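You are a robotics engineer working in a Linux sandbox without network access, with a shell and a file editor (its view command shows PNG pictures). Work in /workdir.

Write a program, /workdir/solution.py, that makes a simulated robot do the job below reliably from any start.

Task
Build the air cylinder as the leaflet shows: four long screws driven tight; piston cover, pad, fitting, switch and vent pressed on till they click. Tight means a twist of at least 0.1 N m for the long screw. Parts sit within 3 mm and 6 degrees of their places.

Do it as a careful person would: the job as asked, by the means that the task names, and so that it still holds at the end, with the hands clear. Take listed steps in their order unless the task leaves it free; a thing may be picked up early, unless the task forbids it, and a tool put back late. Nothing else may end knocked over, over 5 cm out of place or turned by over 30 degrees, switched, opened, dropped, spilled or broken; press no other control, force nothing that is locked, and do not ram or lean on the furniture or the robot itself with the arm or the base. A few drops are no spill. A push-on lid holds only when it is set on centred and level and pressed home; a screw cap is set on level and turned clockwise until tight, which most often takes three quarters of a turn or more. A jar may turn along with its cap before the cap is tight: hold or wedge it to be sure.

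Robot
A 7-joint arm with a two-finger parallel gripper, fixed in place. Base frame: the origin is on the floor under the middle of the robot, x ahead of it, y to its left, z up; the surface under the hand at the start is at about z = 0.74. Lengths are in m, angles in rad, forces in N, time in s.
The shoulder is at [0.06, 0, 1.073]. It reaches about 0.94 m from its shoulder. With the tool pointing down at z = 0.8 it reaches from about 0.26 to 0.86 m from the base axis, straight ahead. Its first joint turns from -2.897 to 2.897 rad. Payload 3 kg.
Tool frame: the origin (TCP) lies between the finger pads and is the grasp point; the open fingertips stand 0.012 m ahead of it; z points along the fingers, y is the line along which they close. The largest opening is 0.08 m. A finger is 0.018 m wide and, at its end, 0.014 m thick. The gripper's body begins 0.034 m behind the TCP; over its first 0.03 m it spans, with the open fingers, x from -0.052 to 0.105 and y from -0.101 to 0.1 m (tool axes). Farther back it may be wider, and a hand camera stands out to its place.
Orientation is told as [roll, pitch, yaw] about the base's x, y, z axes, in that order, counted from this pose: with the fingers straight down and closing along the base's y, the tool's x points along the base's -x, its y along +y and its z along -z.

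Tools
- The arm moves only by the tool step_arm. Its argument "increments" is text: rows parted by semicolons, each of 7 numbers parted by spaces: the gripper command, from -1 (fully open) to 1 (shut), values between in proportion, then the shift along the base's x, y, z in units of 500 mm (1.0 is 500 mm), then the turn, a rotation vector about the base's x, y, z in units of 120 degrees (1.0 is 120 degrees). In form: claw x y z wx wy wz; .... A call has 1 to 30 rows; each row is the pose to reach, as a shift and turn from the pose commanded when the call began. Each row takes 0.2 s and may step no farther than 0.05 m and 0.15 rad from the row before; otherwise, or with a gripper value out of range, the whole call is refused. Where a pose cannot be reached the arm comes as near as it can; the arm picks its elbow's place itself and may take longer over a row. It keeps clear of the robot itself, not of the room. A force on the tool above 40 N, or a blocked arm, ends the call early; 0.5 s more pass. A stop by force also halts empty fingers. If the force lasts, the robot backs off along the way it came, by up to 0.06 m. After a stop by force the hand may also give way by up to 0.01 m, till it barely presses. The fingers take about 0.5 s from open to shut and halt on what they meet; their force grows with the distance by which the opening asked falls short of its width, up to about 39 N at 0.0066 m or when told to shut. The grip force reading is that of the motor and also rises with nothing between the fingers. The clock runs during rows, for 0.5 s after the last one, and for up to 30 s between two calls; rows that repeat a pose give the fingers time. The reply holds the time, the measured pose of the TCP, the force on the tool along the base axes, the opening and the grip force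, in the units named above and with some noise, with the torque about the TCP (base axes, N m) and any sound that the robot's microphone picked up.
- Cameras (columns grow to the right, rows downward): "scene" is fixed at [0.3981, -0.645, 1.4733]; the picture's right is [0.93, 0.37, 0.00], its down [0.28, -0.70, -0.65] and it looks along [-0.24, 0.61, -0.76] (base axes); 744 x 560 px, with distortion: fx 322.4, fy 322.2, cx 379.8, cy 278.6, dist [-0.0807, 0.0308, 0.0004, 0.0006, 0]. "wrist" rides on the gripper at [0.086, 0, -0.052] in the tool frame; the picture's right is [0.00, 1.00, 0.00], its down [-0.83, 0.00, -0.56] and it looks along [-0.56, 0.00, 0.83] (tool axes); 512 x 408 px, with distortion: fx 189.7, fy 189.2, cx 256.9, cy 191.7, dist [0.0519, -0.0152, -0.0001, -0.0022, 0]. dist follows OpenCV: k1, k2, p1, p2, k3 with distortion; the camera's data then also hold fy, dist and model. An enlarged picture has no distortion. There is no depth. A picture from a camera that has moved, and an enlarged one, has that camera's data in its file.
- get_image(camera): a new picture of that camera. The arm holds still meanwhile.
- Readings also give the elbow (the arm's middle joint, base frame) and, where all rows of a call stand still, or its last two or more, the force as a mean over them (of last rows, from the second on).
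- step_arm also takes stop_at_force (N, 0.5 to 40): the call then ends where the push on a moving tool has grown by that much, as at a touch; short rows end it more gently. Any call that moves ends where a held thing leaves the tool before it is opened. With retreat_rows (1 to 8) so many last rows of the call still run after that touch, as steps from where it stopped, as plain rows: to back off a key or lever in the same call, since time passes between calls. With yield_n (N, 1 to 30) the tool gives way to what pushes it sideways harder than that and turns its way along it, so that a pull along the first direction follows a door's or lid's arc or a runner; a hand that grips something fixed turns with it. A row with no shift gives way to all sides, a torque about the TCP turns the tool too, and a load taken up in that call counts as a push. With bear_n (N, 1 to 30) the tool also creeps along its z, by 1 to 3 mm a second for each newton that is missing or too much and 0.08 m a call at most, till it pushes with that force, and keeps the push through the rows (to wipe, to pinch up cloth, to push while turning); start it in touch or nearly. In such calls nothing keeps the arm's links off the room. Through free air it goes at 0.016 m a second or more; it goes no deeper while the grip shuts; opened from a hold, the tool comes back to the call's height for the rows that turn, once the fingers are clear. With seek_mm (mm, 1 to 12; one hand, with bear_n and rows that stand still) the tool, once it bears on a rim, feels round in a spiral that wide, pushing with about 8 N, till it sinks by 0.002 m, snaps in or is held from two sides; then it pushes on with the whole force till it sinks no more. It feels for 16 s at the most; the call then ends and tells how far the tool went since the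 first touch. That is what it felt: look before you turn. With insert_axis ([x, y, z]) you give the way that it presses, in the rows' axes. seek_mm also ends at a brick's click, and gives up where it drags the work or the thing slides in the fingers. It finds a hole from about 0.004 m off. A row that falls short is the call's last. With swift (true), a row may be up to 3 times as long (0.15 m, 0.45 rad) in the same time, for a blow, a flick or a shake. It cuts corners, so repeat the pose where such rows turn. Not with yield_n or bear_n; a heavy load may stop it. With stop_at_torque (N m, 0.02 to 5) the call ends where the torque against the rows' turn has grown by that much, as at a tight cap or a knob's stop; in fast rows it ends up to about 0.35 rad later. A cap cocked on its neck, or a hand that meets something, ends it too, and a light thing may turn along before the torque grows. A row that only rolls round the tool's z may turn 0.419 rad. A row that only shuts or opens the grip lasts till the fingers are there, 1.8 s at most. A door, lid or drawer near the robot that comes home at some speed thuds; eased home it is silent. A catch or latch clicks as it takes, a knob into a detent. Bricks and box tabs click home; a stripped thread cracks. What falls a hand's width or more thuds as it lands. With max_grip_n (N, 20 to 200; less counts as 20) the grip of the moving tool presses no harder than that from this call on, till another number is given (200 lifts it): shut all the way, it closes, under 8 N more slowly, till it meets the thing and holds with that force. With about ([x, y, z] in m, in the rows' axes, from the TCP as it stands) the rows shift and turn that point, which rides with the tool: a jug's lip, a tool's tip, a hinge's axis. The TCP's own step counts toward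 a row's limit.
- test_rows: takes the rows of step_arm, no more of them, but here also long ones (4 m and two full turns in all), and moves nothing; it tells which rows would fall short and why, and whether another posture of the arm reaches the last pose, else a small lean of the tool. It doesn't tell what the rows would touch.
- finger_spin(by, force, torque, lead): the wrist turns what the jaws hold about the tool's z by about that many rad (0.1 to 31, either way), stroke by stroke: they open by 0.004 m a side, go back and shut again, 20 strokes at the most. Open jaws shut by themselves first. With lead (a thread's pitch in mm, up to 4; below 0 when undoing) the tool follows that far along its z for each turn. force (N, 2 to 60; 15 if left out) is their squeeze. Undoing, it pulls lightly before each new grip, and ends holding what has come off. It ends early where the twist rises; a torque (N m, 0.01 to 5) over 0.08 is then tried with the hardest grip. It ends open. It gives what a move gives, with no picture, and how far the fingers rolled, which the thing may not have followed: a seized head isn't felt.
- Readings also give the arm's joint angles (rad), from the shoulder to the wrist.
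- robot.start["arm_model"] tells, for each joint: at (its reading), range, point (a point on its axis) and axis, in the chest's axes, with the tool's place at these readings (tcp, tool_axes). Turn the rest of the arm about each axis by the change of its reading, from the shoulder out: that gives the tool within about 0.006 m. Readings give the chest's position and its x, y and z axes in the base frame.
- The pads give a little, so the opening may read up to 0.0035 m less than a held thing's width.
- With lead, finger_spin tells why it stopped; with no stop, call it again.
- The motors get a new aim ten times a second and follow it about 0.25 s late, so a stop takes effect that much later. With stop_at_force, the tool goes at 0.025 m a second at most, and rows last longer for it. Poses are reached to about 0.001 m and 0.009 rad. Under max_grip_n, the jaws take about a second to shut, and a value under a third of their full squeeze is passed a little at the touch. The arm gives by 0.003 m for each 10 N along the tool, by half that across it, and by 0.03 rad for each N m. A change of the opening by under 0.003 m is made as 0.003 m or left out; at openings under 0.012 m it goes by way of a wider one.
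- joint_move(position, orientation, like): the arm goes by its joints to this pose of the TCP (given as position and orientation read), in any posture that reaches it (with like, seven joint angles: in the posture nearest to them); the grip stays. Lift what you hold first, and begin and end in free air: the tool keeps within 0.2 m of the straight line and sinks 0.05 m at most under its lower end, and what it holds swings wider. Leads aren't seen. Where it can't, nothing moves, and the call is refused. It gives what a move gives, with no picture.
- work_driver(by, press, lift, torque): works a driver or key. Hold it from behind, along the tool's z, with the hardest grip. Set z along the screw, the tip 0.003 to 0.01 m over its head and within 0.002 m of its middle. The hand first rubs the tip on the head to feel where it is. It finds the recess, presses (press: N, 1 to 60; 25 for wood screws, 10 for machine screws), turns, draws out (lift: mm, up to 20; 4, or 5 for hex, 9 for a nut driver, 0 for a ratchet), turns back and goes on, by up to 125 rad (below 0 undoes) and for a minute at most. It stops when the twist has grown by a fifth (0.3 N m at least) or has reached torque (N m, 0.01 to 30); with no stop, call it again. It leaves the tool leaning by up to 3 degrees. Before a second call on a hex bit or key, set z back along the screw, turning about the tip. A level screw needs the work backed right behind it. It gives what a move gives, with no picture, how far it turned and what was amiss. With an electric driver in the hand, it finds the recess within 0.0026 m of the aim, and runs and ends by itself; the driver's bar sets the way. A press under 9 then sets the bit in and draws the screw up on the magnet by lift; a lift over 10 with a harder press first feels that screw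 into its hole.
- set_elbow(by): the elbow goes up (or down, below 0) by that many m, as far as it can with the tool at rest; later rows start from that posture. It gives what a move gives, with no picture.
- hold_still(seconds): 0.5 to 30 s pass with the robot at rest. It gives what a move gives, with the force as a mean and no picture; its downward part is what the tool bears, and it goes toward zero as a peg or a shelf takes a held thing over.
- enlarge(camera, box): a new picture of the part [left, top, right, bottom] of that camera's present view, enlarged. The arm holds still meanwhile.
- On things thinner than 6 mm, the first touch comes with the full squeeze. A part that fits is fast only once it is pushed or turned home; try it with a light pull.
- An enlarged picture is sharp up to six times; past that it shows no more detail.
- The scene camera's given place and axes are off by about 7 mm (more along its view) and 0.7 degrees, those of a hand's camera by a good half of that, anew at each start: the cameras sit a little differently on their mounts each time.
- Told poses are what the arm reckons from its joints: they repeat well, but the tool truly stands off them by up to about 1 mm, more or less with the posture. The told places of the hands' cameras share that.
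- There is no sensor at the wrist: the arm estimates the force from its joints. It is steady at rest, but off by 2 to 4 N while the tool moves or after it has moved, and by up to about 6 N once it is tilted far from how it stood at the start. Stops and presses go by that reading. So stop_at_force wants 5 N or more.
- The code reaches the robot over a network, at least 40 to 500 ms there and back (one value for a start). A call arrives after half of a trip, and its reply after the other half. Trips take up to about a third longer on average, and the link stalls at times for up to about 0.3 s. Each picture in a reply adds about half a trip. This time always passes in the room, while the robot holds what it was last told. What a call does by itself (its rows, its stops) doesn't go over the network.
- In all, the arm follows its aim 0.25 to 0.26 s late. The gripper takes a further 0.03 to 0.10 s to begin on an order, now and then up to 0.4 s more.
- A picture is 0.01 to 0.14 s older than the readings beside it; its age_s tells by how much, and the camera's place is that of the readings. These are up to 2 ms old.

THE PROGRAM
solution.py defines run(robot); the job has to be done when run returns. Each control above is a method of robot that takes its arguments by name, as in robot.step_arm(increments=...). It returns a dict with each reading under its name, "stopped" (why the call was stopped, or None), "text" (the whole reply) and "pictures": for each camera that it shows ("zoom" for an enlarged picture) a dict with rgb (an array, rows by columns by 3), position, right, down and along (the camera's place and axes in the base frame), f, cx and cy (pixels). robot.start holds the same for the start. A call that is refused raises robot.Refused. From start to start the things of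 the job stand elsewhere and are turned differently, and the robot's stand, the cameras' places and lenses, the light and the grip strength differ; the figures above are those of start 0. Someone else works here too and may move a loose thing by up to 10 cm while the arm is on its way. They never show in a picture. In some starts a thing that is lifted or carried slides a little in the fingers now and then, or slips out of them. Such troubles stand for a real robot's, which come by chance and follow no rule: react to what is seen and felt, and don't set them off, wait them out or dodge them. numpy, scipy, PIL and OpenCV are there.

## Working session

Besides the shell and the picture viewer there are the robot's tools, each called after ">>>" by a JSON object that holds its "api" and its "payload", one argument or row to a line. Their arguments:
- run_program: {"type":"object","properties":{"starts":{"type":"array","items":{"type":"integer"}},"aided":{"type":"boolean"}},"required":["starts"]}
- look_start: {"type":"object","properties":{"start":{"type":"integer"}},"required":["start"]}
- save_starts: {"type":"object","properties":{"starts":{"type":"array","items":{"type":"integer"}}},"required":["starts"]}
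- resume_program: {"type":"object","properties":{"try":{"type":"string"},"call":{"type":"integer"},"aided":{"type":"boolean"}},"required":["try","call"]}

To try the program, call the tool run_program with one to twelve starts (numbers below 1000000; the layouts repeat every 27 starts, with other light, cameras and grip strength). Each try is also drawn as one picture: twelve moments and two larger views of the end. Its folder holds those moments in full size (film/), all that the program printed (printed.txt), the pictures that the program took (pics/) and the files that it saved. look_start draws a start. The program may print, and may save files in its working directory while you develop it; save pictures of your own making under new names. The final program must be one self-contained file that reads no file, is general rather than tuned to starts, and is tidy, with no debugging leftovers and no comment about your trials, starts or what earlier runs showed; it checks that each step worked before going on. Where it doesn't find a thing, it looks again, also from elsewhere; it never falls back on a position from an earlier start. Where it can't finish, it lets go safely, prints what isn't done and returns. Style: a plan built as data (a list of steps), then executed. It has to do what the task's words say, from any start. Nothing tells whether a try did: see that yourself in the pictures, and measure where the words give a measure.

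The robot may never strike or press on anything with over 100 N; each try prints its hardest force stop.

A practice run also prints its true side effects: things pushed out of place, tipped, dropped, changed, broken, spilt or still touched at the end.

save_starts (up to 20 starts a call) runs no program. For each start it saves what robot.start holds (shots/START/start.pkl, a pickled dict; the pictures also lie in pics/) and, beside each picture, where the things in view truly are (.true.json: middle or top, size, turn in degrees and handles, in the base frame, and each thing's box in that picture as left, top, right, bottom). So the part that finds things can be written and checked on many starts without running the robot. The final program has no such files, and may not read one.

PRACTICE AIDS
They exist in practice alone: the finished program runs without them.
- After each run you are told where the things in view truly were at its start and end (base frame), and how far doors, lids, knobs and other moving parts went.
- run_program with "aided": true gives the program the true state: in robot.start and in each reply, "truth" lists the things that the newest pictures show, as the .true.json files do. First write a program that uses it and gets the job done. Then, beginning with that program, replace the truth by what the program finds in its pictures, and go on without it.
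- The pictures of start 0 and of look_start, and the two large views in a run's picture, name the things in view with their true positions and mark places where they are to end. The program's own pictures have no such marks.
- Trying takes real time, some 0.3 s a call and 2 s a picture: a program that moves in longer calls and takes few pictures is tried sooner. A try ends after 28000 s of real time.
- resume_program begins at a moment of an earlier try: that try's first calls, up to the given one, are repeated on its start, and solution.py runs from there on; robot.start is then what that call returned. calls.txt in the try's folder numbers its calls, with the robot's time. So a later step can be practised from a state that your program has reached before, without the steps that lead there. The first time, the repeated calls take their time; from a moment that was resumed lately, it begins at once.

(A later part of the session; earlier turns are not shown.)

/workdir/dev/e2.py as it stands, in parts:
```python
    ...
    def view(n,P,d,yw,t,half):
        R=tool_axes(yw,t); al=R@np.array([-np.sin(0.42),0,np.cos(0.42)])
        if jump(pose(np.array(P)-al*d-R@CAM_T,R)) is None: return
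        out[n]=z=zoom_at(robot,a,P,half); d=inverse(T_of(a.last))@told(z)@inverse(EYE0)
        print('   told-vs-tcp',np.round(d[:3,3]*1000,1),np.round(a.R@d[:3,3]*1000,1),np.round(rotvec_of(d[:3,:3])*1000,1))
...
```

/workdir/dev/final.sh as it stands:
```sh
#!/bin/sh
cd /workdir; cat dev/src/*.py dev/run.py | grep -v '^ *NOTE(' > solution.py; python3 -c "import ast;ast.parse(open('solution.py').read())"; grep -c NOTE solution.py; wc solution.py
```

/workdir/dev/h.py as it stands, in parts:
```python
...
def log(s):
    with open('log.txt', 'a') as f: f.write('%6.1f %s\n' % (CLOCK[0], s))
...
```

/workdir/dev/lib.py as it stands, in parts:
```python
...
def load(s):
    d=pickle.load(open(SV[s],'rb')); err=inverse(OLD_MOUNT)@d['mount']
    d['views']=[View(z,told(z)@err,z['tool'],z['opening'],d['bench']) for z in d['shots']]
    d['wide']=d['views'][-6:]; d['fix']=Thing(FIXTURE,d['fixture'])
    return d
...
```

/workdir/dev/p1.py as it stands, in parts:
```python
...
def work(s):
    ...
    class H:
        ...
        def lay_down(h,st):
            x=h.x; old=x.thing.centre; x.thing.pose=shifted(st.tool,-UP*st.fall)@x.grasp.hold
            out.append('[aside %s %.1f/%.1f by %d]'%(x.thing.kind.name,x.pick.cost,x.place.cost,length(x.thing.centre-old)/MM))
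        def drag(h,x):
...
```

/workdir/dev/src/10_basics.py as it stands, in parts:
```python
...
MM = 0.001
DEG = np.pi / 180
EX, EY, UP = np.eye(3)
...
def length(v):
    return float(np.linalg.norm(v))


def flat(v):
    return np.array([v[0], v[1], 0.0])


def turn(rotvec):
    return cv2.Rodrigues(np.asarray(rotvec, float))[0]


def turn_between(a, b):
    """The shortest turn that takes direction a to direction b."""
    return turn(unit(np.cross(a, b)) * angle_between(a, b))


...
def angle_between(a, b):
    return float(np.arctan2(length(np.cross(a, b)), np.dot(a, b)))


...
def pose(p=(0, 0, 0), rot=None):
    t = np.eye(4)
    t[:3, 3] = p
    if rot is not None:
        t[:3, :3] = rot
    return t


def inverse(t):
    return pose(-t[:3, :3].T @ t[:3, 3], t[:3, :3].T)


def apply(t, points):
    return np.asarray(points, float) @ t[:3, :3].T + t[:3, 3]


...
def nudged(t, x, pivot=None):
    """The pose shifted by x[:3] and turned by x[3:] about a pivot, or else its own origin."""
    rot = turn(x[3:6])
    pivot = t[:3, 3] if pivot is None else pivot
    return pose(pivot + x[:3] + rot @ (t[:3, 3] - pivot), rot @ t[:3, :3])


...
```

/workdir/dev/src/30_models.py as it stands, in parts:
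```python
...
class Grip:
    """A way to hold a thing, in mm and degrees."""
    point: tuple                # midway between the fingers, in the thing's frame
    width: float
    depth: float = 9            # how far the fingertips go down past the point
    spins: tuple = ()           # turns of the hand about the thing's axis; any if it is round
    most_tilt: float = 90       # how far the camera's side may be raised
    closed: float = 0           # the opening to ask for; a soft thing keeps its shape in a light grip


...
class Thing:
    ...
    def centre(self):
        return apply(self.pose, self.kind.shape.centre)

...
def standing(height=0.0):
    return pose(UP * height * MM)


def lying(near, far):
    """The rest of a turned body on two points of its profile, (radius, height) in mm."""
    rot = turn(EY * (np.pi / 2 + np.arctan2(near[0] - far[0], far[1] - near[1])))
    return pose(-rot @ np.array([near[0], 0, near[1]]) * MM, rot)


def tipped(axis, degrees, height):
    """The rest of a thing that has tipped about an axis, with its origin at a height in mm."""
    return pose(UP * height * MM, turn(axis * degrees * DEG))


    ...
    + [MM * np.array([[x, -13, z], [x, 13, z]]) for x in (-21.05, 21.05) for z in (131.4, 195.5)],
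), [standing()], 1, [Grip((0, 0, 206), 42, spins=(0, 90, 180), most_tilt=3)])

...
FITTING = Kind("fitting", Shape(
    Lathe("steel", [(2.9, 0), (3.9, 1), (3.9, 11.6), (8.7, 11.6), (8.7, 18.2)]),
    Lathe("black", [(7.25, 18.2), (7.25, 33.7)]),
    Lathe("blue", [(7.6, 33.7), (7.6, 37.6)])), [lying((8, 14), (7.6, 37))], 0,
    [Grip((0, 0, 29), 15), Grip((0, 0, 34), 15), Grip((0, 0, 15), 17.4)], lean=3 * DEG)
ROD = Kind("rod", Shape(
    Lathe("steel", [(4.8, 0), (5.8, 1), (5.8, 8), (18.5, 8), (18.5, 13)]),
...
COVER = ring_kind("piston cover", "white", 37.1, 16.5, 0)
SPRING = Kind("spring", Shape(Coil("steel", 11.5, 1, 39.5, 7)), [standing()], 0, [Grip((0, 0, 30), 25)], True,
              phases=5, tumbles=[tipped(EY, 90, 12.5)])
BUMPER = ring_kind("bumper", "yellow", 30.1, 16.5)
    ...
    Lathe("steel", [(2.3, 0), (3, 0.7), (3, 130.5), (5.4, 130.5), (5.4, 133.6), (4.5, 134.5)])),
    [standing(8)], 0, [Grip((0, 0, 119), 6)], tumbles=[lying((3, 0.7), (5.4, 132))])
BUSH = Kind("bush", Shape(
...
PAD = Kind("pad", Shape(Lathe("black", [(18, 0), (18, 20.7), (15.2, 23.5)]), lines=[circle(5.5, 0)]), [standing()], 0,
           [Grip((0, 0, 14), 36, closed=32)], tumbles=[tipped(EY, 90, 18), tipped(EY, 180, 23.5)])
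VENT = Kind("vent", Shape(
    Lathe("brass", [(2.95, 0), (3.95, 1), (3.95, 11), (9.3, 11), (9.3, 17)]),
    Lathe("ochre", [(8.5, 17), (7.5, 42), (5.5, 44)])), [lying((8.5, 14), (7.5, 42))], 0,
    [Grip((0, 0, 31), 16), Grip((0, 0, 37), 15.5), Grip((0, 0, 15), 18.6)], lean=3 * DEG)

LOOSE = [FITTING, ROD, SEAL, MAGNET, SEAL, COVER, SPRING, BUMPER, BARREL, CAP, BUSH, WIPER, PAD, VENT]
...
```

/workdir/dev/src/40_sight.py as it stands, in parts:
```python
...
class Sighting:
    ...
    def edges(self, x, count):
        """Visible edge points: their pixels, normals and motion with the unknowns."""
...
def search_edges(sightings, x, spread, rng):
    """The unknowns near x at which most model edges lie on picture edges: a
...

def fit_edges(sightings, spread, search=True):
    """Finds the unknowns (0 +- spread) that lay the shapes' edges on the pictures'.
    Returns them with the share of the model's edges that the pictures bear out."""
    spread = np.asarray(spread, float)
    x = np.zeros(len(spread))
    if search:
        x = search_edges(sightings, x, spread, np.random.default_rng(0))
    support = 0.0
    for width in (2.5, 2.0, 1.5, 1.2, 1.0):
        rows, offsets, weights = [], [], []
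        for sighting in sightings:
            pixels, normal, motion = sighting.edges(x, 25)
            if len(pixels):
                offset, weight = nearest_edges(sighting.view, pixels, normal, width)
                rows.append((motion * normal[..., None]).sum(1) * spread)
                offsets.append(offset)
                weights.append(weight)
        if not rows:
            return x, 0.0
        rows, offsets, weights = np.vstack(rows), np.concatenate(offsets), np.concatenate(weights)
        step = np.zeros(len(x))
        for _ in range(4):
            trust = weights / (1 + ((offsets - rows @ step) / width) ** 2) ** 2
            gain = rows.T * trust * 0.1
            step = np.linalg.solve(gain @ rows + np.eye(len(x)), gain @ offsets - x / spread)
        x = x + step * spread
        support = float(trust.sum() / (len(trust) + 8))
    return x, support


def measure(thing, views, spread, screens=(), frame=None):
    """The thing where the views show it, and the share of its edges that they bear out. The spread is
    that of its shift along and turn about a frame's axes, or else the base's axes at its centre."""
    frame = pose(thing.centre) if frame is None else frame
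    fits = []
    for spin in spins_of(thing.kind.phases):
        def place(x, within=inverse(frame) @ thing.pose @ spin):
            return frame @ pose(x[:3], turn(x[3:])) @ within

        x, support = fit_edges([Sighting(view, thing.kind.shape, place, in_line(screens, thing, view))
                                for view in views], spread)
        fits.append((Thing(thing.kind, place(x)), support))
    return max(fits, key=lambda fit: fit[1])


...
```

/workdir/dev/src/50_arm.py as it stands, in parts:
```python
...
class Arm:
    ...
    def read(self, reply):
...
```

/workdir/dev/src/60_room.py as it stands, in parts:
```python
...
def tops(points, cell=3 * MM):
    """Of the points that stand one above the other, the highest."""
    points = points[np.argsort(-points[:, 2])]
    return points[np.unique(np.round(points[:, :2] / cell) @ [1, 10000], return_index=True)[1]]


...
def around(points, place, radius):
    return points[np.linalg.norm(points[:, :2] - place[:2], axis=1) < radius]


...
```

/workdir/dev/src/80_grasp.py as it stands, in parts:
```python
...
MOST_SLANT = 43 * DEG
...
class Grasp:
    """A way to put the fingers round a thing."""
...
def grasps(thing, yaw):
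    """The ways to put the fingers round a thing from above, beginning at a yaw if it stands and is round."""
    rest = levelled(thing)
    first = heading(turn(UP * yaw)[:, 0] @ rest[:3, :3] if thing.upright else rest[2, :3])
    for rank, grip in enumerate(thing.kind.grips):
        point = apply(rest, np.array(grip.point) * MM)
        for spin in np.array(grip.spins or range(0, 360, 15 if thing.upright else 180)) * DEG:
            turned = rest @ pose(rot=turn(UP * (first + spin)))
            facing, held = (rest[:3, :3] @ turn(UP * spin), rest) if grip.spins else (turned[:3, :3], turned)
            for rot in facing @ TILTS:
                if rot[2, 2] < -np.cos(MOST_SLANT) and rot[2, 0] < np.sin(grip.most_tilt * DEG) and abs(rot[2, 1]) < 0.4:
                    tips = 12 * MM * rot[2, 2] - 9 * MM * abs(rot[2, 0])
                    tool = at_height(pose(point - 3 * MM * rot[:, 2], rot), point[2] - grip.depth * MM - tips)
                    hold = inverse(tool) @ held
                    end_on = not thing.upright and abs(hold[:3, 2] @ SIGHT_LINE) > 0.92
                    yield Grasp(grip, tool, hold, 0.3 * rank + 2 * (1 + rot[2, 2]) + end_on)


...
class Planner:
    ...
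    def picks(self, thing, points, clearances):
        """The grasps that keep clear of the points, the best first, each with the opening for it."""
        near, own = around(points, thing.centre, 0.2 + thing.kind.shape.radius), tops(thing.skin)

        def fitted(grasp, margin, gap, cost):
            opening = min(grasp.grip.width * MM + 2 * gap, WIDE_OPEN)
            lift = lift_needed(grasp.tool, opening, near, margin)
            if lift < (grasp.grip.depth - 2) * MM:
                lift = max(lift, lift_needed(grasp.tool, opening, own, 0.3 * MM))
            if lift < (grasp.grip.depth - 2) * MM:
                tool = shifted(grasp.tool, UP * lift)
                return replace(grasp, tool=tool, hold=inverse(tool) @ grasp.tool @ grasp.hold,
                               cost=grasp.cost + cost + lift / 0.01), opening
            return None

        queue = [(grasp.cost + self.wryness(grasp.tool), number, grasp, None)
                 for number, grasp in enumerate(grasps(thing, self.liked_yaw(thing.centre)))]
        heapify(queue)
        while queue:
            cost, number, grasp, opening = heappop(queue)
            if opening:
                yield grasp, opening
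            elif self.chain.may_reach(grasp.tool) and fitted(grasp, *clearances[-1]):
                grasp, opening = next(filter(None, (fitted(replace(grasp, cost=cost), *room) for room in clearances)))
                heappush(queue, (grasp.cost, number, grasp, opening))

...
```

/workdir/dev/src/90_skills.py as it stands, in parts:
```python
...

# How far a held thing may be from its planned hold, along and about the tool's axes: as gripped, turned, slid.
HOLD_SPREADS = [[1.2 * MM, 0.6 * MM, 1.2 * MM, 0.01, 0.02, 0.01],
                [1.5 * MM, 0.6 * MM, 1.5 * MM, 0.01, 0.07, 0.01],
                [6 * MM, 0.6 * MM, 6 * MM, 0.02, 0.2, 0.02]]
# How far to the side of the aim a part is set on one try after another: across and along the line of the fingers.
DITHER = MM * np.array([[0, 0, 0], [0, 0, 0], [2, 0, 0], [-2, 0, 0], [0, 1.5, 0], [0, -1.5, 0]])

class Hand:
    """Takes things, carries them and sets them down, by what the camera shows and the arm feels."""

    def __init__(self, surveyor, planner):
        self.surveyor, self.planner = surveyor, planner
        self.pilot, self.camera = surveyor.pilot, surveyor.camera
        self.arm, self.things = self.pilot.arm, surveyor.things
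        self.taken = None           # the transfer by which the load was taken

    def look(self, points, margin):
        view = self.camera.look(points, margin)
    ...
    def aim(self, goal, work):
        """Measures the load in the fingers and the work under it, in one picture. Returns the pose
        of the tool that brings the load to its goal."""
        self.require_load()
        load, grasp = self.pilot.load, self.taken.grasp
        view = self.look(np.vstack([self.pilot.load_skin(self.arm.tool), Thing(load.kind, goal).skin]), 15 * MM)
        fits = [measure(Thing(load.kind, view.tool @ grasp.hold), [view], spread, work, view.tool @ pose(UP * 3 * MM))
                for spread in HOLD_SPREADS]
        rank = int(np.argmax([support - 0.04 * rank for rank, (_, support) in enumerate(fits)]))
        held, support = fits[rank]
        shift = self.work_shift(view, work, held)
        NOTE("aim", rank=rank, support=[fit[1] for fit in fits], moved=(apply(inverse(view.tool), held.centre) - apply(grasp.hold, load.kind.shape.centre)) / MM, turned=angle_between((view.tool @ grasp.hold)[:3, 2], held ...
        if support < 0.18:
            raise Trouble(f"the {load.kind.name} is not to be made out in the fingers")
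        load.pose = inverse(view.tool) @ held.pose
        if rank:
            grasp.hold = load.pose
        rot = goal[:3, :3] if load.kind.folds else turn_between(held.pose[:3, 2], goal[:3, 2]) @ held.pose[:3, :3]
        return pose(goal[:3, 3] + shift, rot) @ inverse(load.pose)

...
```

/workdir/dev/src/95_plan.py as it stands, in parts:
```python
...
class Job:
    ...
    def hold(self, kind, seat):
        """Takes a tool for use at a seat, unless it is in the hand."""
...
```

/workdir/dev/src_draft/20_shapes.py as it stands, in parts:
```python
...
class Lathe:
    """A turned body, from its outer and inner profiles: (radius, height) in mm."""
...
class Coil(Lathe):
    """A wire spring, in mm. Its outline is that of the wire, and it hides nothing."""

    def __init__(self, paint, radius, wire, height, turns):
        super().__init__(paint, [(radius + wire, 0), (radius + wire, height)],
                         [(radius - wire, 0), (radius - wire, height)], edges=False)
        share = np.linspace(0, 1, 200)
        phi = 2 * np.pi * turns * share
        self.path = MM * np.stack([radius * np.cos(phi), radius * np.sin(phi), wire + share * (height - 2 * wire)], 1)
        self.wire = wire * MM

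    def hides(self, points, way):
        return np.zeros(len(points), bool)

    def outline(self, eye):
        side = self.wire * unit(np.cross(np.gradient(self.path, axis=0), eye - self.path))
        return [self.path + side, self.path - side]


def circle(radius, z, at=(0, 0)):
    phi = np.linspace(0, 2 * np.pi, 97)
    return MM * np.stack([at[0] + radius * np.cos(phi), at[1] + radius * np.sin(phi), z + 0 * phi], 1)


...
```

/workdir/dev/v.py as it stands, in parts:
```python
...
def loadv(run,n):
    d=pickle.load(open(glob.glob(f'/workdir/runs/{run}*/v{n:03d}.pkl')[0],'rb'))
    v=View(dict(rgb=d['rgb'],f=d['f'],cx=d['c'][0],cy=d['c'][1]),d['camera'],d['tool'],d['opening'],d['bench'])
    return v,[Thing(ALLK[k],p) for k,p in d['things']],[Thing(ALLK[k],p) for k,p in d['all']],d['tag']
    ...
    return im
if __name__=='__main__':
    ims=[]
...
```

View /workdir/dev/show.png

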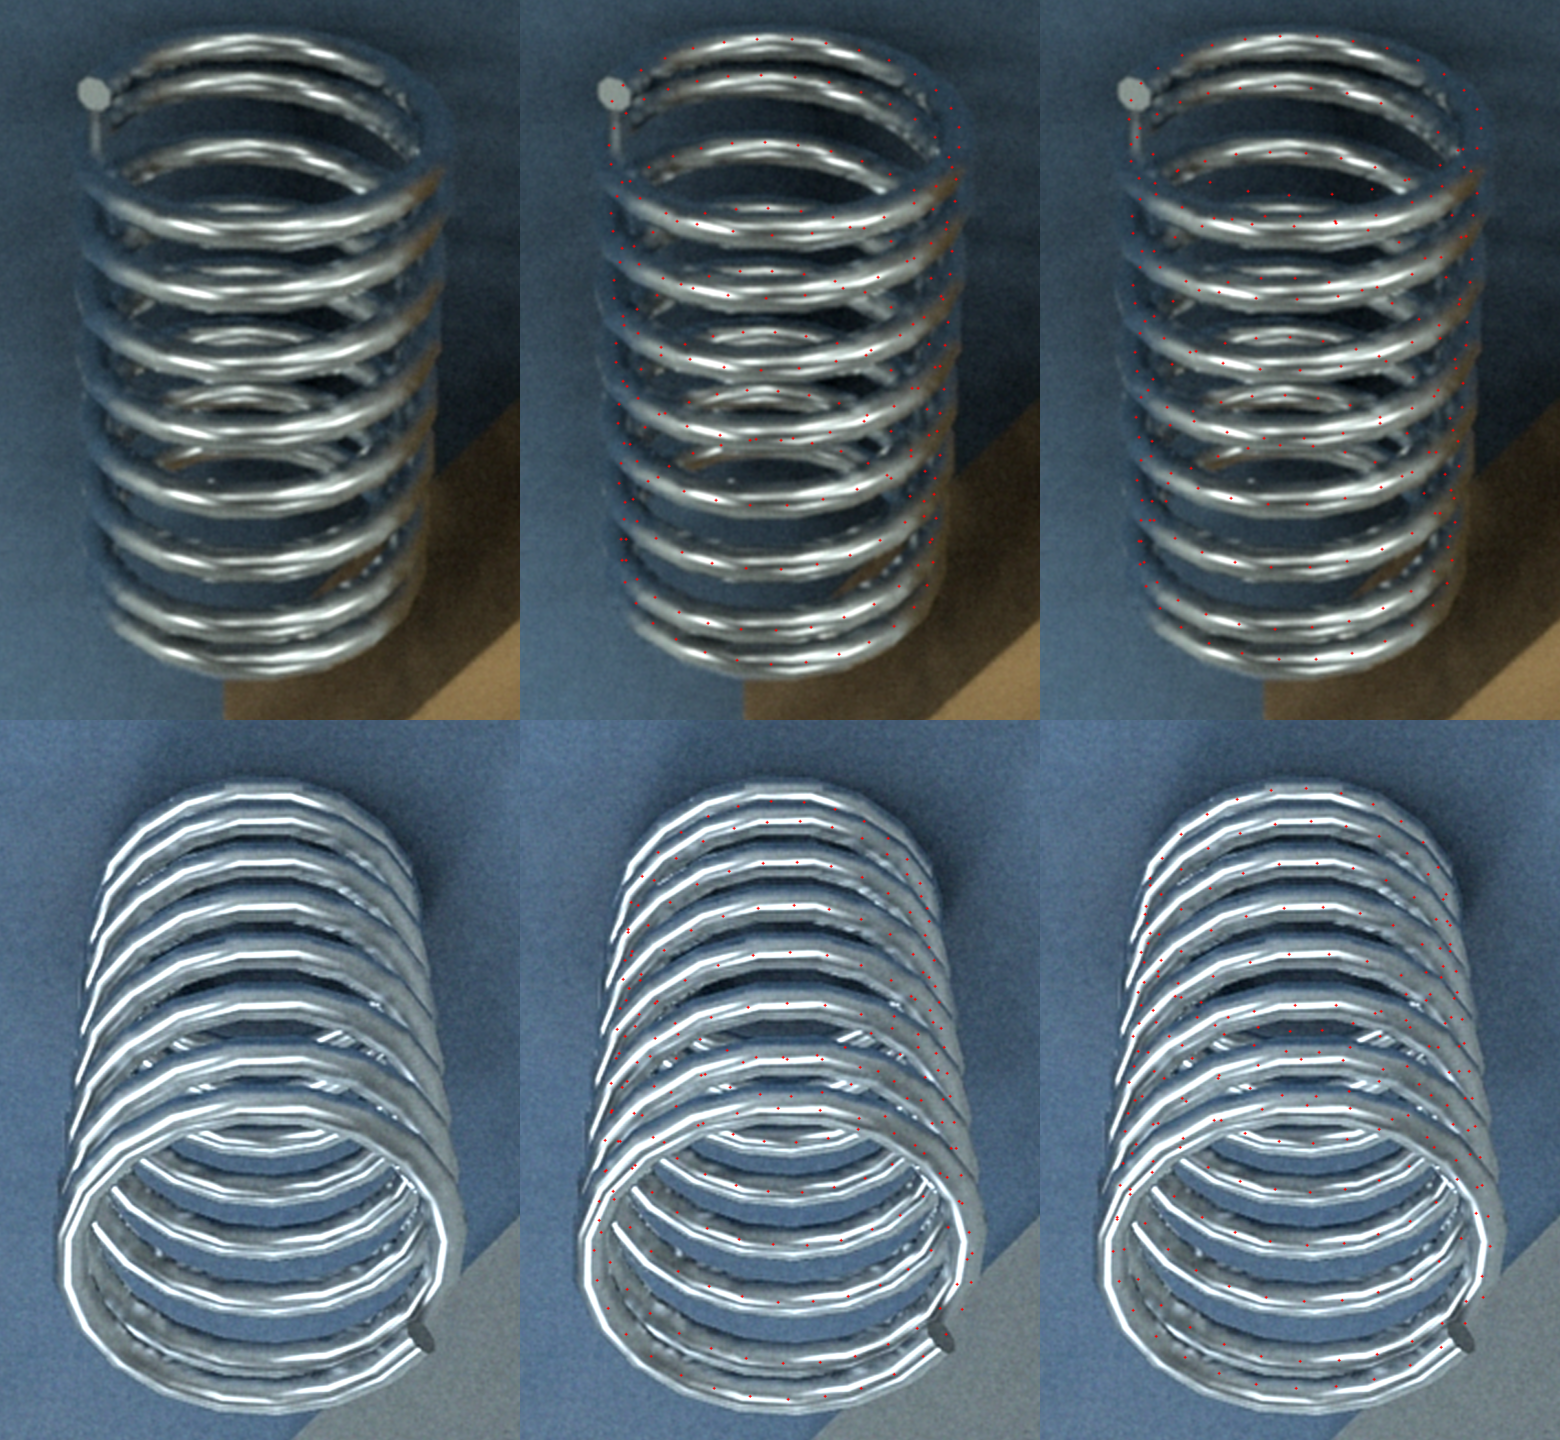

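```bash
cd /workdir && python3 - <<'EOF'
import re,glob,collections
D=collections.defaultdict(list); L=collections.defaultdict(list); T=collections.defaultdict(list)
for f in sorted(glob.glob('runs/03[02]_*/log.txt')):
    cur=''
    for l in open(f):
        m=re.search(r' grip (.*?) short',l)
        if m: cur=m.group(1)
        m=re.search(r'lowered short=(\S+) fall=(\S+)',l)
        if m: D[cur].append('%.0f+%.0f'%(float(m.group(2)),float(m.group(1))))
        m=re.search(r'locate (.*?) score=(\S+) off=\[\S+ \S+ (\S+)\]',l)
        if m: L[m.group(1)].append(m.group(2)[1:]+'/%.0f'%float(m.group(3)))
        m=re.search(r'touch (.*?) height=(\S+)',l)
        if m: T[m.group(1)].append(m.group(2))
for k in D: print(k,'|',' '.join(D[k][:12]),'\n    loc',' '.join(L[k][:12]),'  touch',' '.join(T[k]))
EOF
```

```text
gasket | 6+0 6+1 6+0 5+-1 5+-1 5+0 5+1 5+-0 
    loc .76/-1 .84/-1 .76/-1 .77/-1 .78/-1 .80/-1 .80/-0 .66/-1   touch 
fitting | 5+4 0+9 0+10 0+10 0+10 0+10 5+4 2+9 2+8 2+9 2+8 2+7 
    loc .44/-0 .30/-0 .31/-0 .15/0 .43/-0 .44/-0 .42/1 .15/0   touch -0.23 -0.63 -0.26 -8.57 -0.53 -0.57 -0.58 -8.71
switch | 0+0 0+1 3+0 2+-0 6+0 0+1 
    loc .58/0 .66/-0 .42/0 .51/0 .64/0 .65/0   touch 1.16 0.18 0.86 -0.01 0.60 0.41
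rod | 0+1 0+-0 0+0 1+-0 0+-0 0+0 
    loc .33/-0 .50/-0 .45/-0 .51/-0 .56/-0 .54/-0   touch 
seal | 110+-1 95+0 111+1 94+0 111+-0 94+1 111+1 95+-0 111+1 95+0 111+0 95+1 
    loc .68/1 .72/0 .62/0 .70/0 .60/1 .68/0 .68/0 .69/1 .73/-0 .76/0 .72/-0 .75/0   touch 
magnet | 103+-0 102+0 103+1 103+-0 102+-0 103+-0 
    loc .48/-0 .48/-0 .46/-1 .52/0 .57/0 .51/-1   touch 
piston cover | 86+1 86+0 85+-0 86+-1 86+0 86+-0 
    loc .72/-1 .79/0 .77/0 .77/0 .80/0 .79/0   touch -0.13 -0.69 0.27 -0.02 -0.70 1.15
spring | 50+-0 50+-0 50+1 50+0 50+0 50+-1 
    loc .51/-1 .43/1 .50/2 .52/1 .51/0 .51/0   touch 
bumper | 30+0 29+0 30+-1 29+0 29+0 30+0 
    loc .42/-0 .44/-0 .36/-0 .39/0 .48/0 .45/0   touch 
barrel | 26+0 26+0 26+0 26+1 26+0 26+-1 
    loc .68/1 .67/1 .60/1 .70/1 .69/1 .60/1   touch 
front cap | 0+-0 2+-0 0+1 0+1 0+1 0+1 
    loc .56/1 .68/1 .61/0 .67/1 .64/-1 .81/1   touch 
long screw | 19+0 19+-0 20+-0 20+0 19+0 19+-1 20+0 20+-1 19+0 19+0 19+0 19+-0 
    loc .89/-0 .52/-0 .75/-0 .55/-0 .69/-0 .50/-0 .79/-0 .49/-0 .81/-0 .39/-0 .65/-0 .50/-0   touch 
electric driver | 0+-0 0+0 0+-0 0+0 0+-0 
    loc .17/1 .32/-0   touch 
bush | 10+0 8+0 8+0 10+1 9+-0 
    loc .59/2 .49/1 .53/2 .57/1 .62/1   touch 
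wiper | 6+-0 6+-0 6+0 7+-0 5+0 
    loc .36/1 .36/1 .42/1 .46/1 .41/1   touch 
pad | 7+3 6+4 6+4 6+-0 0+0 0+9 0+10 3+1 
    loc .55/0 .78/-0 .58/0 .43/3 .62/0   touch 1.07 0.47 0.95 0.58 0.48 0.36
vent | 0+1 0+2 0+1 1+1 4+0 
    loc .51/1 .52/1 .51/0 .36/2 .54/1   touch 0.36 -0.12 0.35 0.68 0.76
```

```bash
cd /workdir && cp -r dev/src dev/src_bak1 && python3 - <<'EOF'
def edit(p,*pairs):
    p='dev/src/'+p; s=open(p).read()
    for a,b in pairs:
        assert s.count(a)==1,(p,s.count(a),a)
        s=s.replace(a,b)
    open(p,'w').write(s)
edit('20_shapes.py',
('''    """A wire spring, in mm. Its outline is that of the wire, and it hides nothing."""
''','''    """A wire spring with a closed turn at each end, in mm. Its outline is that of the wire, and it hides nothing."""
'''),
('''        share = np.linspace(0, 1, 200)
        phi = 2 * np.pi * turns * share
        self.path = MM * np.stack([radius * np.cos(phi), radius * np.sin(phi), wire + share * (height - 2 * wire)], 1)
''','''        run = np.linspace(0, turns, 200)
        z = np.interp(run, [0, 1, turns - 1, turns], [wire, 3.2 * wire, height - 3.2 * wire, height - wire])
        self.path = MM * np.stack([radius * np.cos(2 * np.pi * run), radius * np.sin(2 * np.pi * run), z], 1)
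'''),
('''def circle(radius''','''class Nut(Lathe):
    """A hexagon with a flat toward x, from its width across the flats and its two heights, in mm."""

    def __init__(self, paint, flats, low, high):
        super().__init__(paint, [(flats / 2, low), (flats / 2, high)], edges=False)
        corners = [flats / 3 ** 0.5 * turn(UP * angle * DEG)[:, 0] for angle in range(30, 391, 60)]
        for a, b in zip(corners, corners[1:]):
            ends = MM * np.array([b + UP * low, a + UP * low, a + UP * high, b + UP * high])
            self.lines += [ends[:2], ends[1:3], ends[2:]]

    def outline(self, eye):
        return []

    def skin(self):
        return np.vstack([super().skin(), *self.lines[1::3]])


def circle(radius'''))
edit('30_models.py',
('''    most_tilt: float = 90       # how far the camera's side may be raised
    closed: float = 0           # the opening to ask for; a soft thing keeps its shape in a light grip
''','''    tilts: tuple = (-90, 90)    # how far the camera's side may be lowered and raised
    closed: float = 0           # the opening to ask for; a soft thing is gripped lightly
    squash: float = 1           # the share of its width that it keeps between the fingers
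'''),
("spins=(0, 90, 180), most_tilt=3)","spins=(0, 90, 180), tilts=(-90, 3))"),
('''    Lathe("steel", [(2.9, 0), (3.9, 1), (3.9, 11.6), (8.7, 11.6), (8.7, 18.2)]),
    Lathe("black", [(7.25, 18.2), (7.25, 33.7)]),
    Lathe("blue", [(7.6, 33.7), (7.6, 37.6)])), [lying((8, 14), (7.6, 37))], 0,
    [Grip((0, 0, 29), 15), Grip((0, 0, 34), 15), Grip((0, 0, 15), 17.4)], lean=3 * DEG)
''','''    Lathe("steel", [(3, 0), (4, 1), (4, 11.45)]),
    Nut("steel", 15.8, 11.45, 18.6),
    Lathe("black", [(7.3, 18.6), (7.3, 33.8)]),
    Lathe("blue", [(7.7, 33.8), (7.7, 37.05), (7.3, 37.45)], [(2.9, 33.8), (2.9, 37.05), (3.3, 37.45)]),
), [lying((7.9, 18), (7.7, 37))], 0, [Grip((0, 0, 31), 15), Grip((0, 0, 35), 15), Grip((0, 0, 15), 17)],
    lean=3 * DEG, phases=5, tumbles=[tipped(EY, 180, 37.45)])
'''),
('Coil("steel", 11.5, 1, 39.5, 7)','Coil("steel", 11.55, 1, 40, 8)'),
("phases=5, tumbles=[tipped(EY, 90, 12.5)]","phases=8, tumbles=[tipped(EY, 90, 12.5)]"),
("[standing(8)], 0, [Grip((0, 0, 119), 6)], tumbles","[standing(8)], 0, [Grip((0, 0, 119), 6, tilts=(-7, 7)), Grip((0, 0, 114), 6), Grip((0, 0, 95), 6)],\n    tumbles"),
("Grip((0, 0, 14), 36, closed=32)]","Grip((0, 0, 14), 36, closed=31, squash=0.97)]"),
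('''    Lathe("brass", [(2.95, 0), (3.95, 1), (3.95, 11), (9.3, 11), (9.3, 17)]),
    Lathe("ochre", [(8.5, 17), (7.5, 42), (5.5, 44)])), [lying((8.5, 14), (7.5, 42))], 0,
    [Grip((0, 0, 31), 16), Grip((0, 0, 37), 15.5), Grip((0, 0, 15), 18.6)], lean=3 * DEG)
''','''    Lathe("brass", [(2.95, 0), (3.95, 1), (3.95, 11)]),
    Nut("brass", 17, 11, 17),
    Lathe("ochre", [(8.5, 17), (7.5, 42), (5.5, 44)]),
), [lying((8.5, 17), (7.5, 42))], 0, [Grip((0, 0, 31), 16), Grip((0, 0, 37), 15.5), Grip((0, 0, 15), 18.3)],
    lean=3 * DEG, phases=5)
'''))
edit('40_sight.py',
('''    Returns them with the share of the model's edges that the pictures bear out."""
    spread = np.asarray(spread, float)
    x = np.zeros(len(spread))
    if search:
        x = search_edges(sightings, x, spread, np.random.default_rng(0))
    support = 0.0
''','''    Returns them with the share of the edges in view, at first or at last, that the pictures bear out."""
    spread = np.asarray(spread, float)
    x, support = np.zeros(len(spread)), 0.0
    expected = sum(len(sighting.edges(x, 25)[0]) for sighting in sightings)
    x = search_edges(sightings, x, spread, np.random.default_rng(0))
'''),
("def fit_edges(sightings, spread, search=True):","def fit_edges(sightings, spread):"),
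("support = float(trust.sum() / (len(trust) + 8))","support = float(trust.sum() / (max(len(trust), expected) + 8))"))
edit('80_grasp.py',
('''                if rot[2, 2] < -np.cos(MOST_SLANT) and rot[2, 0] < np.sin(grip.most_tilt * DEG) and abs(rot[2, 1]) < 0.4:
''','''                if rot[2, 2] < -np.cos(MOST_SLANT) and least < rot[2, 0] < most and abs(rot[2, 1]) < 0.4:
'''),
('''        point = apply(rest, np.array(grip.point) * MM)
''','''        point, (least, most) = apply(rest, np.array(grip.point) * MM), np.sin(np.array(grip.tilts) * DEG)
'''),
('''        near, own = around(points, thing.centre, 0.2 + thing.kind.shape.radius), tops(thing.skin)
''','''        near, own = around(points, thing.centre, 0.2 + thing.kind.shape.radius), tops(thing.skin)
        near[near[:, 2] < thing.skin[:, 2].min() + 2 * MM, 2] -= 2.5 * MM      # what it rests on needs little margin
'''))
EOF
cat > dev/a1.py <<'EOF'
"""evaluate in-hand fit on recorded aims"""
from v import *
import re
from multiprocessing import Pool
def cases(names):
    for f in sorted(glob.glob('runs/03[0-9]_*/log.txt')):
        L=open(f).read().split('\n'); run=f.split('/')[1]; first=False
        for l in L:
            if ' grip ' in l: first=True
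            m=re.search(r' aim rank=(\d).*moved=\[(.*?)\] turned=(\S+).*#(\d+)',l)
            if m and first:
                first=False
                d=pickle.load(open(f'runs/{run}/v{int(m.group(4)):03d}.pkl','rb'))
                if d['things'][0][0] in names: yield run,int(m.group(4)),np.array(m.group(2).split(),float)*MM
def est(v,kind,hold,work,squash=1):
    S=np.diag([1,squash,1,1])
    fits=[measure(Thing(kind,v.tool@S@hold),[v],sp,work,v.tool@pose(UP*3*MM)) for sp in HOLD_SPREADS]
    rank=int(np.argmax([s-0.04*r for r,(_,s) in enumerate(fits)]))
    return np.linalg.inv(S)@inverse(v.tool)@fits[rank][0].pose,rank,[round(f[1],2) for f in fits]
def work(c):
    run,n,moved=c; v,th,al,tag=loadv(run,n); t=th[0]; k=t.kind; sq=k.grips[0].squash
    rot=turn_between(t.pose[:3,2],UP*np.sign(t.pose[2,2]))@t.pose[:3,:3]
    c=t.centre-v.tool[:3,:3]@moved; hold=inverse(v.tool)@pose(c-rot@k.shape.centre,rot)
    h,r,s=est(v,k,hold,th[1:],sq); cen=lambda h:apply(h,k.shape.centre)
    out='%s:%d %s tilt %d r%d %s moved %s turn %.1f |'%(run,n,k.name[:7],np.arctan2(v.tool[2,0],-v.tool[2,2])/DEG,r,s,np.round((cen(h)-cen(hold))/MM,1),angle_between(h[:3,2],hold[:3,2])/DEG)
    rng=np.random.default_rng(n)
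    for _ in range(int(os.environ.get('N',3))):
        x=np.r_[rng.uniform(-6,6)*MM,0,rng.uniform(-8,8)*MM,0,rng.uniform(-12,12)*DEG,0]
        g,r2,s2=est(v,k,nudged(h,x,UP*3*MM),th[1:],sq); tip=np.array([0,0,k.shape.skin[:,2].min() if (v.tool@h)[2,2]>0 else k.shape.skin[:,2].max()])
        out+=' %.1f/%.1f'%(length(flat(apply(v.tool@g,tip)-apply(v.tool@h,tip)))/MM,angle_between(g[:3,2],h[:3,2])/DEG)
    return out
import os
if __name__=='__main__':
    cv2.setNumThreads(1)
    with Pool(2) as p:
        for o in p.imap(work,list(cases(sys.argv[1:]))): print(o.replace('_start',':'),flush=True)
EOF
export OMP_NUM_THREADS=1 OPENBLAS_NUM_THREADS=1; time timeout 550 python3 dev/a1.py fitting vent pad spring
```

```text
030:30:9 fitting tilt 64 r0 [0.7, 0.7, 0.71] moved [-0.  -0.  -0.7] turn 0.3 | 0.0/0.1 6.5/10.1 0.0/0.0
030:30:22 fitting tilt 64 r0 [0.66, 0.67, 0.69] moved [ 1.7  0.4 -0.6] turn 1.8 | 0.3/0.4 6.1/9.5 0.2/0.3
030:30:36 fitting tilt 65 r0 [0.7, 0.7, 0.71] moved [ 0.1 -0.1 -0.3] turn 0.3 | 0.0/0.0 0.0/0.1 0.0/0.1
030:30:68 spring tilt 0 r0 [0.5, 0.51, 0.5] moved [ 0.7 -0.1  1.2] turn 0.9 | 0.2/3.2 1.5/1.1 2.4/3.5
030:30:122 pad tilt -9 r2 [0.39, 0.46, 0.6] moved [-5.1 -0.5  2.2] turn 0.3 | 0.0/0.0 0.1/0.0 0.1/0.0
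030:30:132 vent tilt 89 r0 [0.52, 0.52, 0.53] moved [ 0.  -0.2 -0.1] turn 0.3 | 0.1/0.1 0.1/0.2 0.1/0.2
030:54:8 fitting tilt -50 r0 [0.57, 0.6, 0.61] moved [ 0.5 -0.2 -0.8] turn 0.4 | 3.9/3.5 0.8/0.8 0.4/0.2
030:54:36 spring tilt 0 r0 [0.5, 0.5, 0.5] moved [-0.5 -0.   0.2] turn 0.2 | 1.7/9.5 1.3/0.1 3.5/6.9
030:54:88 pad tilt 39 r1 [0.31, 0.36, 0.36] moved [-2.2 -0.3  0.7] turn 1.0 | 0.4/2.8 1.0/2.4 0.0/1.1
030:54:92 vent tilt 89 r0 [0.51, 0.53, 0.55] moved [-0.3 -0.2 -0.7] turn 0.9 | 0.1/0.3 0.1/0.3 0.1/0.4
031:30:2 fitting tilt 65 r0 [0.7, 0.7, 0.7] moved [ 0.3 -0.  -0.1] turn 1.0 | 0.1/0.2 0.1/0.1 0.1/0.1
032:125:7 fitting tilt -50 r0 [0.5, 0.52, 0.53] moved [-0.  -0.3  0.1] turn 0.2 | 1.3/1.7 1.9/3.2 1.2/1.8
032:125:39 spring tilt 0 r0 [0.46, 0.48, 0.46] moved [-0.5 -0.2 -0.1] turn 1.5 | 3.2/7.7 0.6/6.6 2.6/10.2
032:125:90 pad tilt 0 r0 [0.48, 0.5, 0.51] moved [-1.4 -0.4  0.4] turn 0.4 | 0.9/0.3 1.0/0.8 0.7/0.5
032:125:94 vent tilt 75 r0 [0.54, 0.54, 0.55] moved [-0.4 -0.2 -0.8] turn 0.4 | 0.0/0.1 0.0/0.1 0.1/0.2
032:31:9 fitting tilt 69 r0 [0.64, 0.64, 0.67] moved [2.8 0.1 1.1] turn 0.9 | 0.2/0.3 7.0/11.2 0.3/1.4
032:59:10 fitting tilt 80 r1 [0.6, 0.66, 0.67] moved [ 0.5 -0.5  0.3] turn 2.8 | 0.1/0.1 0.1/0.1 0.1/0.2
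032:59:39 spring tilt 0 r0 [0.52, 0.54, 0.53] moved [-0.7 -0.5 -0. ] turn 0.3 | 4.4/8.6 0.7/0.6 2.3/10.6
032:59:91 pad tilt -15 r0 [0.54, 0.5, 0.56] moved [-0.8 -0.4  0.1] turn 0.1 | 2.3/0.5 2.3/0.4 3.0/0.6
032:59:95 vent tilt -54 r0 [0.58, 0.52, 0.52] moved [-0.3 -0.3 -1. ] turn 0.2 | 3.4/0.7 0.1/0.2 1.4/1.2
032:63:7 fitting tilt 79 r0 [0.65, 0.66, 0.69] moved [ 1.   0.2 -1.4] turn 0.3 | 0.2/0.3 0.2/0.3 14.9/18.7
032:63:35 spring tilt 0 r0 [0.55, 0.55, 0.56] moved [-0.4  0.4  1.4] turn 0.2 | 1.9/8.8 0.4/11.5 0.8/6.7
032:63:86 pad tilt -24 r2 [0.51, 0.55, 0.61] moved [-3.7  0.4  1.7] turn 0.5 | 0.1/0.0 0.1/0.0 0.1/0.0
032:63:90 vent tilt -75 r0 [0.56, 0.59, 0.61] moved [-0.4  0.4 -1. ] turn 0.6 | 0.6/1.6 0.8/1.2 0.1/1.8
032:69:6 fitting tilt 79 r0 [0.63, 0.62, 0.71] moved [ 1.1  0.2 -1.7] turn 0.4 | 0.4/0.5 0.8/0.8 0.4/0.7
032:69:34 spring tilt 0 r0 [0.54, 0.55, 0.55] moved [0.1 0.3 1.2] turn 0.2 | 7.8/5.5 4.2/7.2 2.0/0.1
032:97:9 fitting tilt 70 r0 [0.64, 0.63, 0.41] moved [-0.1 -0.2 -1.4] turn 0.4 | 0.5/0.5 7.0/11.0 0.2/0.3
real	0m48.650s
user	1m20.819s
sys	0m1.073s
```

```bash
cd /workdir && cat > dev/ed.py <<'EOF'
def edit(p,*pairs):
    p='/workdir/dev/src/'+p; s=open(p).read()
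    for a,b in pairs:
        assert s.count(a)==1,(p,s.count(a),a)
        s=s.replace(a,b)
    open(p,'w').write(s)
EOF
python3 - <<'EOF'
import sys; sys.path.insert(0,'dev')
from ed import edit
edit('30_models.py',
("    squash: float = 1           # the share of its width that it keeps between the fingers\n","    squash: float = 0.001       # the share of its width that it may lose between the fingers\n"),
("closed=31, squash=0.97","closed=31, squash=0.05"))
edit('40_sight.py',
('''    """The thing where the views show it, and the share of its edges that they bear out. The spread is
    that of its shift along and turn about a frame's axes, or else the base's axes at its centre."""
''','''    """The thing where the views show it, and the share of its edges that they bear out. The spread is that of
    its shift along and turn about a frame's axes (the base's, at its centre), and maybe of its squash along y."""
'''),
("return frame @ pose(x[:3], turn(x[3:])) @ within","return frame @ pose(x[:3], turn(x[3:6])) @ np.diag([1, 1 - sum(x[6:]), 1, 1]) @ within"),
("fits.append((Thing(thing.kind, place(x)), support))","fits.append((Thing(thing.kind, place(x[:6])), support))"))
edit('90_skills.py',
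('''# How far a held thing may be from its planned hold, along and about the tool's axes: as gripped, turned, slid.
HOLD_SPREADS = [[1.2 * MM, 0.6 * MM, 1.2 * MM, 0.01, 0.02, 0.01],
                [1.5 * MM, 0.6 * MM, 1.5 * MM, 0.01, 0.07, 0.01],
                [6 * MM, 0.6 * MM, 6 * MM, 0.02, 0.2, 0.02]]
''','''# What may have become of a hold (as gripped, turned, slid): how much speaks against it, how far the thing is
# tipped about the line of the fingers, and the spread from there along and about the tool's axes.
SLID = [6 * MM, 0.6 * MM, 6 * MM, 0.02, 0.12, 0.02]
HOLDS = [(0.0, 0.0, [1.2 * MM, 0.6 * MM, 1.2 * MM, 0.01, 0.02, 0.01]),
         (0.04, 0.0, [1.5 * MM, 0.6 * MM, 1.5 * MM, 0.01, 0.07, 0.01]),
         (0.07, 0.0, SLID), (0.09, 0.2, SLID), (0.09, -0.2, SLID)]
'''),
('''

class Hand:''','''

def measure_hold(kind, grasp, view, work):
    """A held thing as a view shows it: (the share of its edges borne out, the thing, whether it has moved)."""
    between, fits = view.tool @ pose(UP * 3 * MM), []
    for doubt, tip, spread in HOLDS:
        start = Thing(kind, nudged(view.tool @ grasp.hold, np.r_[0, 0, 0, tip * between[:3, 1]], between[:3, 3]))
        held, support = measure(start, [view], [*spread, grasp.grip.squash], work, between)
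        fits.append((support - doubt, held, doubt > 0))
    return max(fits, key=itemgetter(0))


class Hand:'''),
('''        fits = [measure(Thing(load.kind, view.tool @ grasp.hold), [view], spread, work, view.tool @ pose(UP * 3 * MM))
                for spread in HOLD_SPREADS]
        rank = int(np.argmax([support - 0.04 * rank for rank, (_, support) in enumerate(fits)]))
        held, support = fits[rank]
''','''        support, held, moved = measure_hold(load.kind, grasp, view, work)
'''),
('rank=rank, support=[fit[1] for fit in fits], moved=','rank=moved, support=support, moved='),
("        if rank:\n","        if moved:\n"),
("if support < 0.18:","if support < 0.16:"))
s=open('dev/a1.py').read()
a=s.index("    S=np.diag"); b=s.index("def work")
s=s[:a]+"""    sup,t,r=measure_hold(kind,Grasp(kind.grips[0],None,hold,0),v,work)
    return inverse(v.tool)@t.pose,r,round(sup,2)
"""+s[b:]
open('dev/a1.py','w').write(s)
EOF
export OMP_NUM_THREADS=1 OPENBLAS_NUM_THREADS=1; time timeout 550 python3 dev/a1.py fitting pad switch "electric driver" "front cap" rod barrel bush gasket
```

```text
030:30:5 gasket tilt -10 r0 0.45 moved [-0.7 -0.2 -0.9] turn 0.5 | 0.5/0.6 0.5/0.8 0.6/0.8
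030:30:9 fitting tilt 64 r0 0.7 moved [-0.  -0.  -0.7] turn 0.3 | 0.0/0.1 0.0/0.0 0.0/0.0
030:30:22 fitting tilt 64 r0 0.66 moved [ 1.7  0.4 -0.6] turn 1.8 | 0.4/0.5 0.1/0.2 0.1/0.2
030:30:36 fitting tilt 65 r0 0.7 moved [ 0.1 -0.1 -0.3] turn 0.3 | 0.0/0.0 0.0/0.1 0.0/0.1
030:30:44 switch tilt 0 r0 0.47 moved [-0.2 -0.3  0.3] turn 0.2 | 0.3/1.3 0.7/0.9 0.4/1.1
030:30:48 rod tilt -90 r0 0.49 moved [ 0.7  0.  -1.1] turn 0.3 | 0.6/0.7 0.3/1.5 0.2/0.3
030:30:76 barrel tilt -4 r0 0.68 moved [ 0.  -0.  -0.2] turn 0.1 | 0.0/0.0 0.0/0.0 0.0/0.0
030:30:80 front c tilt -29 r1 0.68 moved [ 4.4 -0.4 10. ] turn 15.8 | 0.1/0.1 0.4/0.1 0.4/0.1
030:30:101 electri tilt -34 r0 0.63 moved [-0.7  0.1 -0.1] turn 0.4 | 1.6/0.7 1.8/0.8 1.7/0.7
030:30:114 bush tilt -30 r0 0.57 moved [-0.5 -0.1 -0.1] turn 0.5 | 4.0/1.2 0.5/0.1 0.4/0.1
030:30:122 pad tilt -9 r1 0.63 moved [-3.8 -0.4  1.5] turn 0.4 | 0.0/0.0 0.2/0.0 0.1/0.0
030:54:4 gasket tilt 0 r0 0.4 moved [-0.1 -0.3  0.2] turn 0.6 | 1.7/1.4 0.8/0.7 0.2/1.4
030:54:8 fitting tilt -50 r0 0.57 moved [ 0.5 -0.2 -0.8] turn 0.4 | 1.1/1.2 1.2/1.2 1.0/0.7
030:54:12 switch tilt 0 r0 0.6 moved [-0.4 -0.2 -1.3] turn 0.5 | 0.2/0.5 0.1/0.4 0.1/0.5
030:54:16 rod tilt 0 r1 0.55 moved [ 0.  -0.3  0.3] turn 0.2 | 0.0/0.4 0.2/0.4 15.5/9.0
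030:54:44 barrel tilt -4 r0 0.69 moved [ 0.6 -0.1 -0.4] turn 0.7 | 0.1/0.0 0.1/0.0 0.0/0.1
030:54:48 front c tilt 4 r0 0.63 moved [ 0.2  0.1 -1.3] turn 0.5 | 0.0/0.1 0.1/0.1 0.1/0.1
030:54:68 electri tilt -15 r0 0.53 moved [ 0.3 -0.3 -0.6] turn 0.2 | 0.3/0.1 0.3/0.1 0.3/0.1
030:54:80 bush tilt 30 r0 0.51 moved [-0.4 -0.3 -0.2] turn 0.8 | 0.1/0.3 0.2/0.3 0.2/0.3
030:54:88 pad tilt 39 r0 0.68 moved [-0.5 -0.3 -0.1] turn 0.1 | 0.1/0.2 0.0/0.3 0.1/0.4
031:30:2 fitting tilt 65 r0 0.7 moved [ 0.3 -0.  -0.1] turn 1.0 | 0.1/0.2 0.1/0.1 0.0/0.1
032:125:3 gasket tilt 14 r0 0.51 moved [-1.  -0.4 -0.6] turn 0.4 | 0.1/1.4 0.9/0.4 0.6/0.9
032:125:7 fitting tilt -50 r0 0.5 moved [-0.  -0.3  0.1] turn 0.2 | 1.4/2.0 1.5/2.2 1.4/2.0
032:125:11 switch tilt -10 r0 0.47 moved [-0.9 -0.3 -0.2] turn 0.2 | 1.5/2.5 0.3/3.0 0.3/3.0
032:125:15 rod tilt 0 r0 0.48 moved [-0.4 -0.4  0.8] turn 0.6 | 0.2/0.0 0.6/1.6 0.2/1.1
032:125:47 barrel tilt -5 r0 0.63 moved [-0.1 -0.4  0.8] turn 0.3 | 0.1/0.0 0.1/0.0 0.1/0.0
032:125:51 front c tilt 15 r1 0.44 moved [-1.4 -0.7  4.2] turn 2.3 | 0.1/0.5 0.1/0.4 0.0/0.3
032:125:71 electri tilt -5 r0 0.46 moved [ 0.3 -0.1 -0.3] turn 0.2 | 1.6/0.5 2.6/1.2 0.2/0.3
032:125:82 bush tilt -5 r0 0.49 moved [-0.5 -0.5  0.1] turn 0.2 | 0.2/0.1 0.0/0.1 0.2/1.8
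032:125:90 pad tilt 0 r1 0.55 moved [-3.  -0.4  1.4] turn 1.8 | 0.5/0.3 0.0/0.1 0.1/0.3
032:31:5 gasket tilt 0 r0 0.41 moved [-0.1 -0.4  0.1] turn 0.9 | 0.2/0.3 0.3/1.4 0.2/0.3
032:31:9 fitting tilt 69 r0 0.64 moved [2.8 0.1 1.1] turn 0.9 | 0.2/0.3 0.2/0.3 0.2/0.3
032:59:6 gasket tilt 0 r0 0.48 moved [-0.3 -0.5 -1.3] turn 0.4 | 0.4/0.3 2.6/2.7 0.9/0.6
032:59:10 fitting tilt 80 r1 0.62 moved [ 0.5 -0.5  0.3] turn 2.8 | 0.1/0.2 0.1/0.1 0.1/0.1
032:59:14 switch tilt 0 r0 0.59 moved [-0.7 -0.4 -0.4] turn 0.3 | 0.1/0.2 0.1/0.1 0.1/0.1
032:59:18 rod tilt 90 r0 0.64 moved [-0.8 -0.5 -0.2] turn 0.4 | 0.1/0.2 0.3/0.0 0.2/0.9
032:59:47 barrel tilt -5 r0 0.67 moved [ 0.  -0.3  0.6] turn 0.4 | 0.2/0.1 0.2/0.7 0.2/0.1
032:59:51 front c tilt 14 r1 0.52 moved [-1.  -0.5  4.5] turn 0.6 | 0.2/0.2 0.3/0.1 0.2/0.4
032:59:71 electri tilt -5 r0 0.51 moved [ 0.7 -0.3 -0.6] turn 0.1 | 0.7/0.5 1.7/0.9 1.1/0.7
032:59:82 bush tilt -5 r0 0.56 moved [ 0.2 -0.5  0.4] turn 0.2 | 0.2/0.1 0.2/0.1 0.4/1.6
032:59:91 pad tilt -15 r1 0.61 moved [-3.1 -0.4  1.4] turn 0.4 | 0.1/0.0 0.1/0.0 0.2/0.0
032:63:3 gasket tilt 0 r0 0.4 moved [-0.4  0.2 -0.7] turn 1.2 | 1.1/5.1 1.7/1.8 1.3/1.8
032:63:7 fitting tilt 79 r0 0.64 moved [ 1.   0.2 -1.4] turn 0.4 | 0.2/0.3 0.2/0.2 0.2/0.2
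032:63:11 switch tilt 29 r0 0.45 moved [0.  0.3 0.4] turn 0.2 | 0.8/0.5 0.4/1.5 0.4/0.7
032:63:15 rod tilt 0 r0 0.64 moved [-0.3  0.3 -0.5] turn 0.2 | 0.0/0.1 0.1/0.6 0.4/1.0
032:63:43 barrel tilt 4 r0 0.7 moved [-0.3  0.2  0.4] turn 0.4 | 0.1/0.1 0.1/0.1 0.2/0.1
032:63:47 front c tilt 20 r0 0.47 moved [ 0.9  0.5 -0.8] turn 0.4 | 0.4/1.8 0.4/1.9 0.4/1.9
032:63:67 electri tilt 0 r0 0.58 moved [0.2 0.5 0.4] turn 0.1 | 2.9/1.0 1.0/0.4 0.7/0.3
032:63:78 bush tilt 9 r0 0.61 moved [-0.6  0.3  0.1] turn 0.3 | 0.8/0.5 0.1/0.1 0.4/0.4
032:63:86 pad tilt -24 r1 0.57 moved [-3.9  0.2  1.8] turn 0.5 | 0.0/0.1 0.0/0.1 0.0/0.1
032:69:2 gasket tilt 0 r0 0.4 moved [-0.6  0.2 -0.4] turn 0.4 | 0.2/1.3 0.3/1.3 0.2/1.3
032:69:6 fitting tilt 79 r1 0.64 moved [ 1.6 -0.  -2. ] turn 1.1 | 0.1/0.1 0.0/0.1 0.0/0.0
032:69:10 switch tilt 0 r1 0.44 moved [ 0.1 -0.2  0.7] turn 1.6 | 0.5/0.6 0.1/0.3 0.1/0.3
032:69:14 rod tilt 0 r0 0.68 moved [-0.1  0.2 -0.7] turn 0.3 | 0.1/0.3 0.1/0.7 0.1/0.2
032:69:42 barrel tilt 4 r0 0.73 moved [-0.   0.1 -0.2] turn 0.4 | 0.2/0.1 0.1/0.1 0.1/0.1
032:69:46 front c tilt 34 r0 0.69 moved [ 1.4  0.  -0.5] turn 0.5 | 0.0/0.1 0.0/0.0 0.0/0.1
032:97:4 gasket tilt 0 r1 0.41 moved [-1.1 -0.1 -0.7] turn 0.3 | 1.5/1.2 0.1/0.1 0.0/0.1
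032:97:9 fitting tilt 70 r0 0.63 moved [-0.1 -0.2 -1.4] turn 0.4 | 0.5/0.6 7.0/11.0 0.6/0.9
real	0m53.583s
user	1m38.526s
sys	0m0.408s
```

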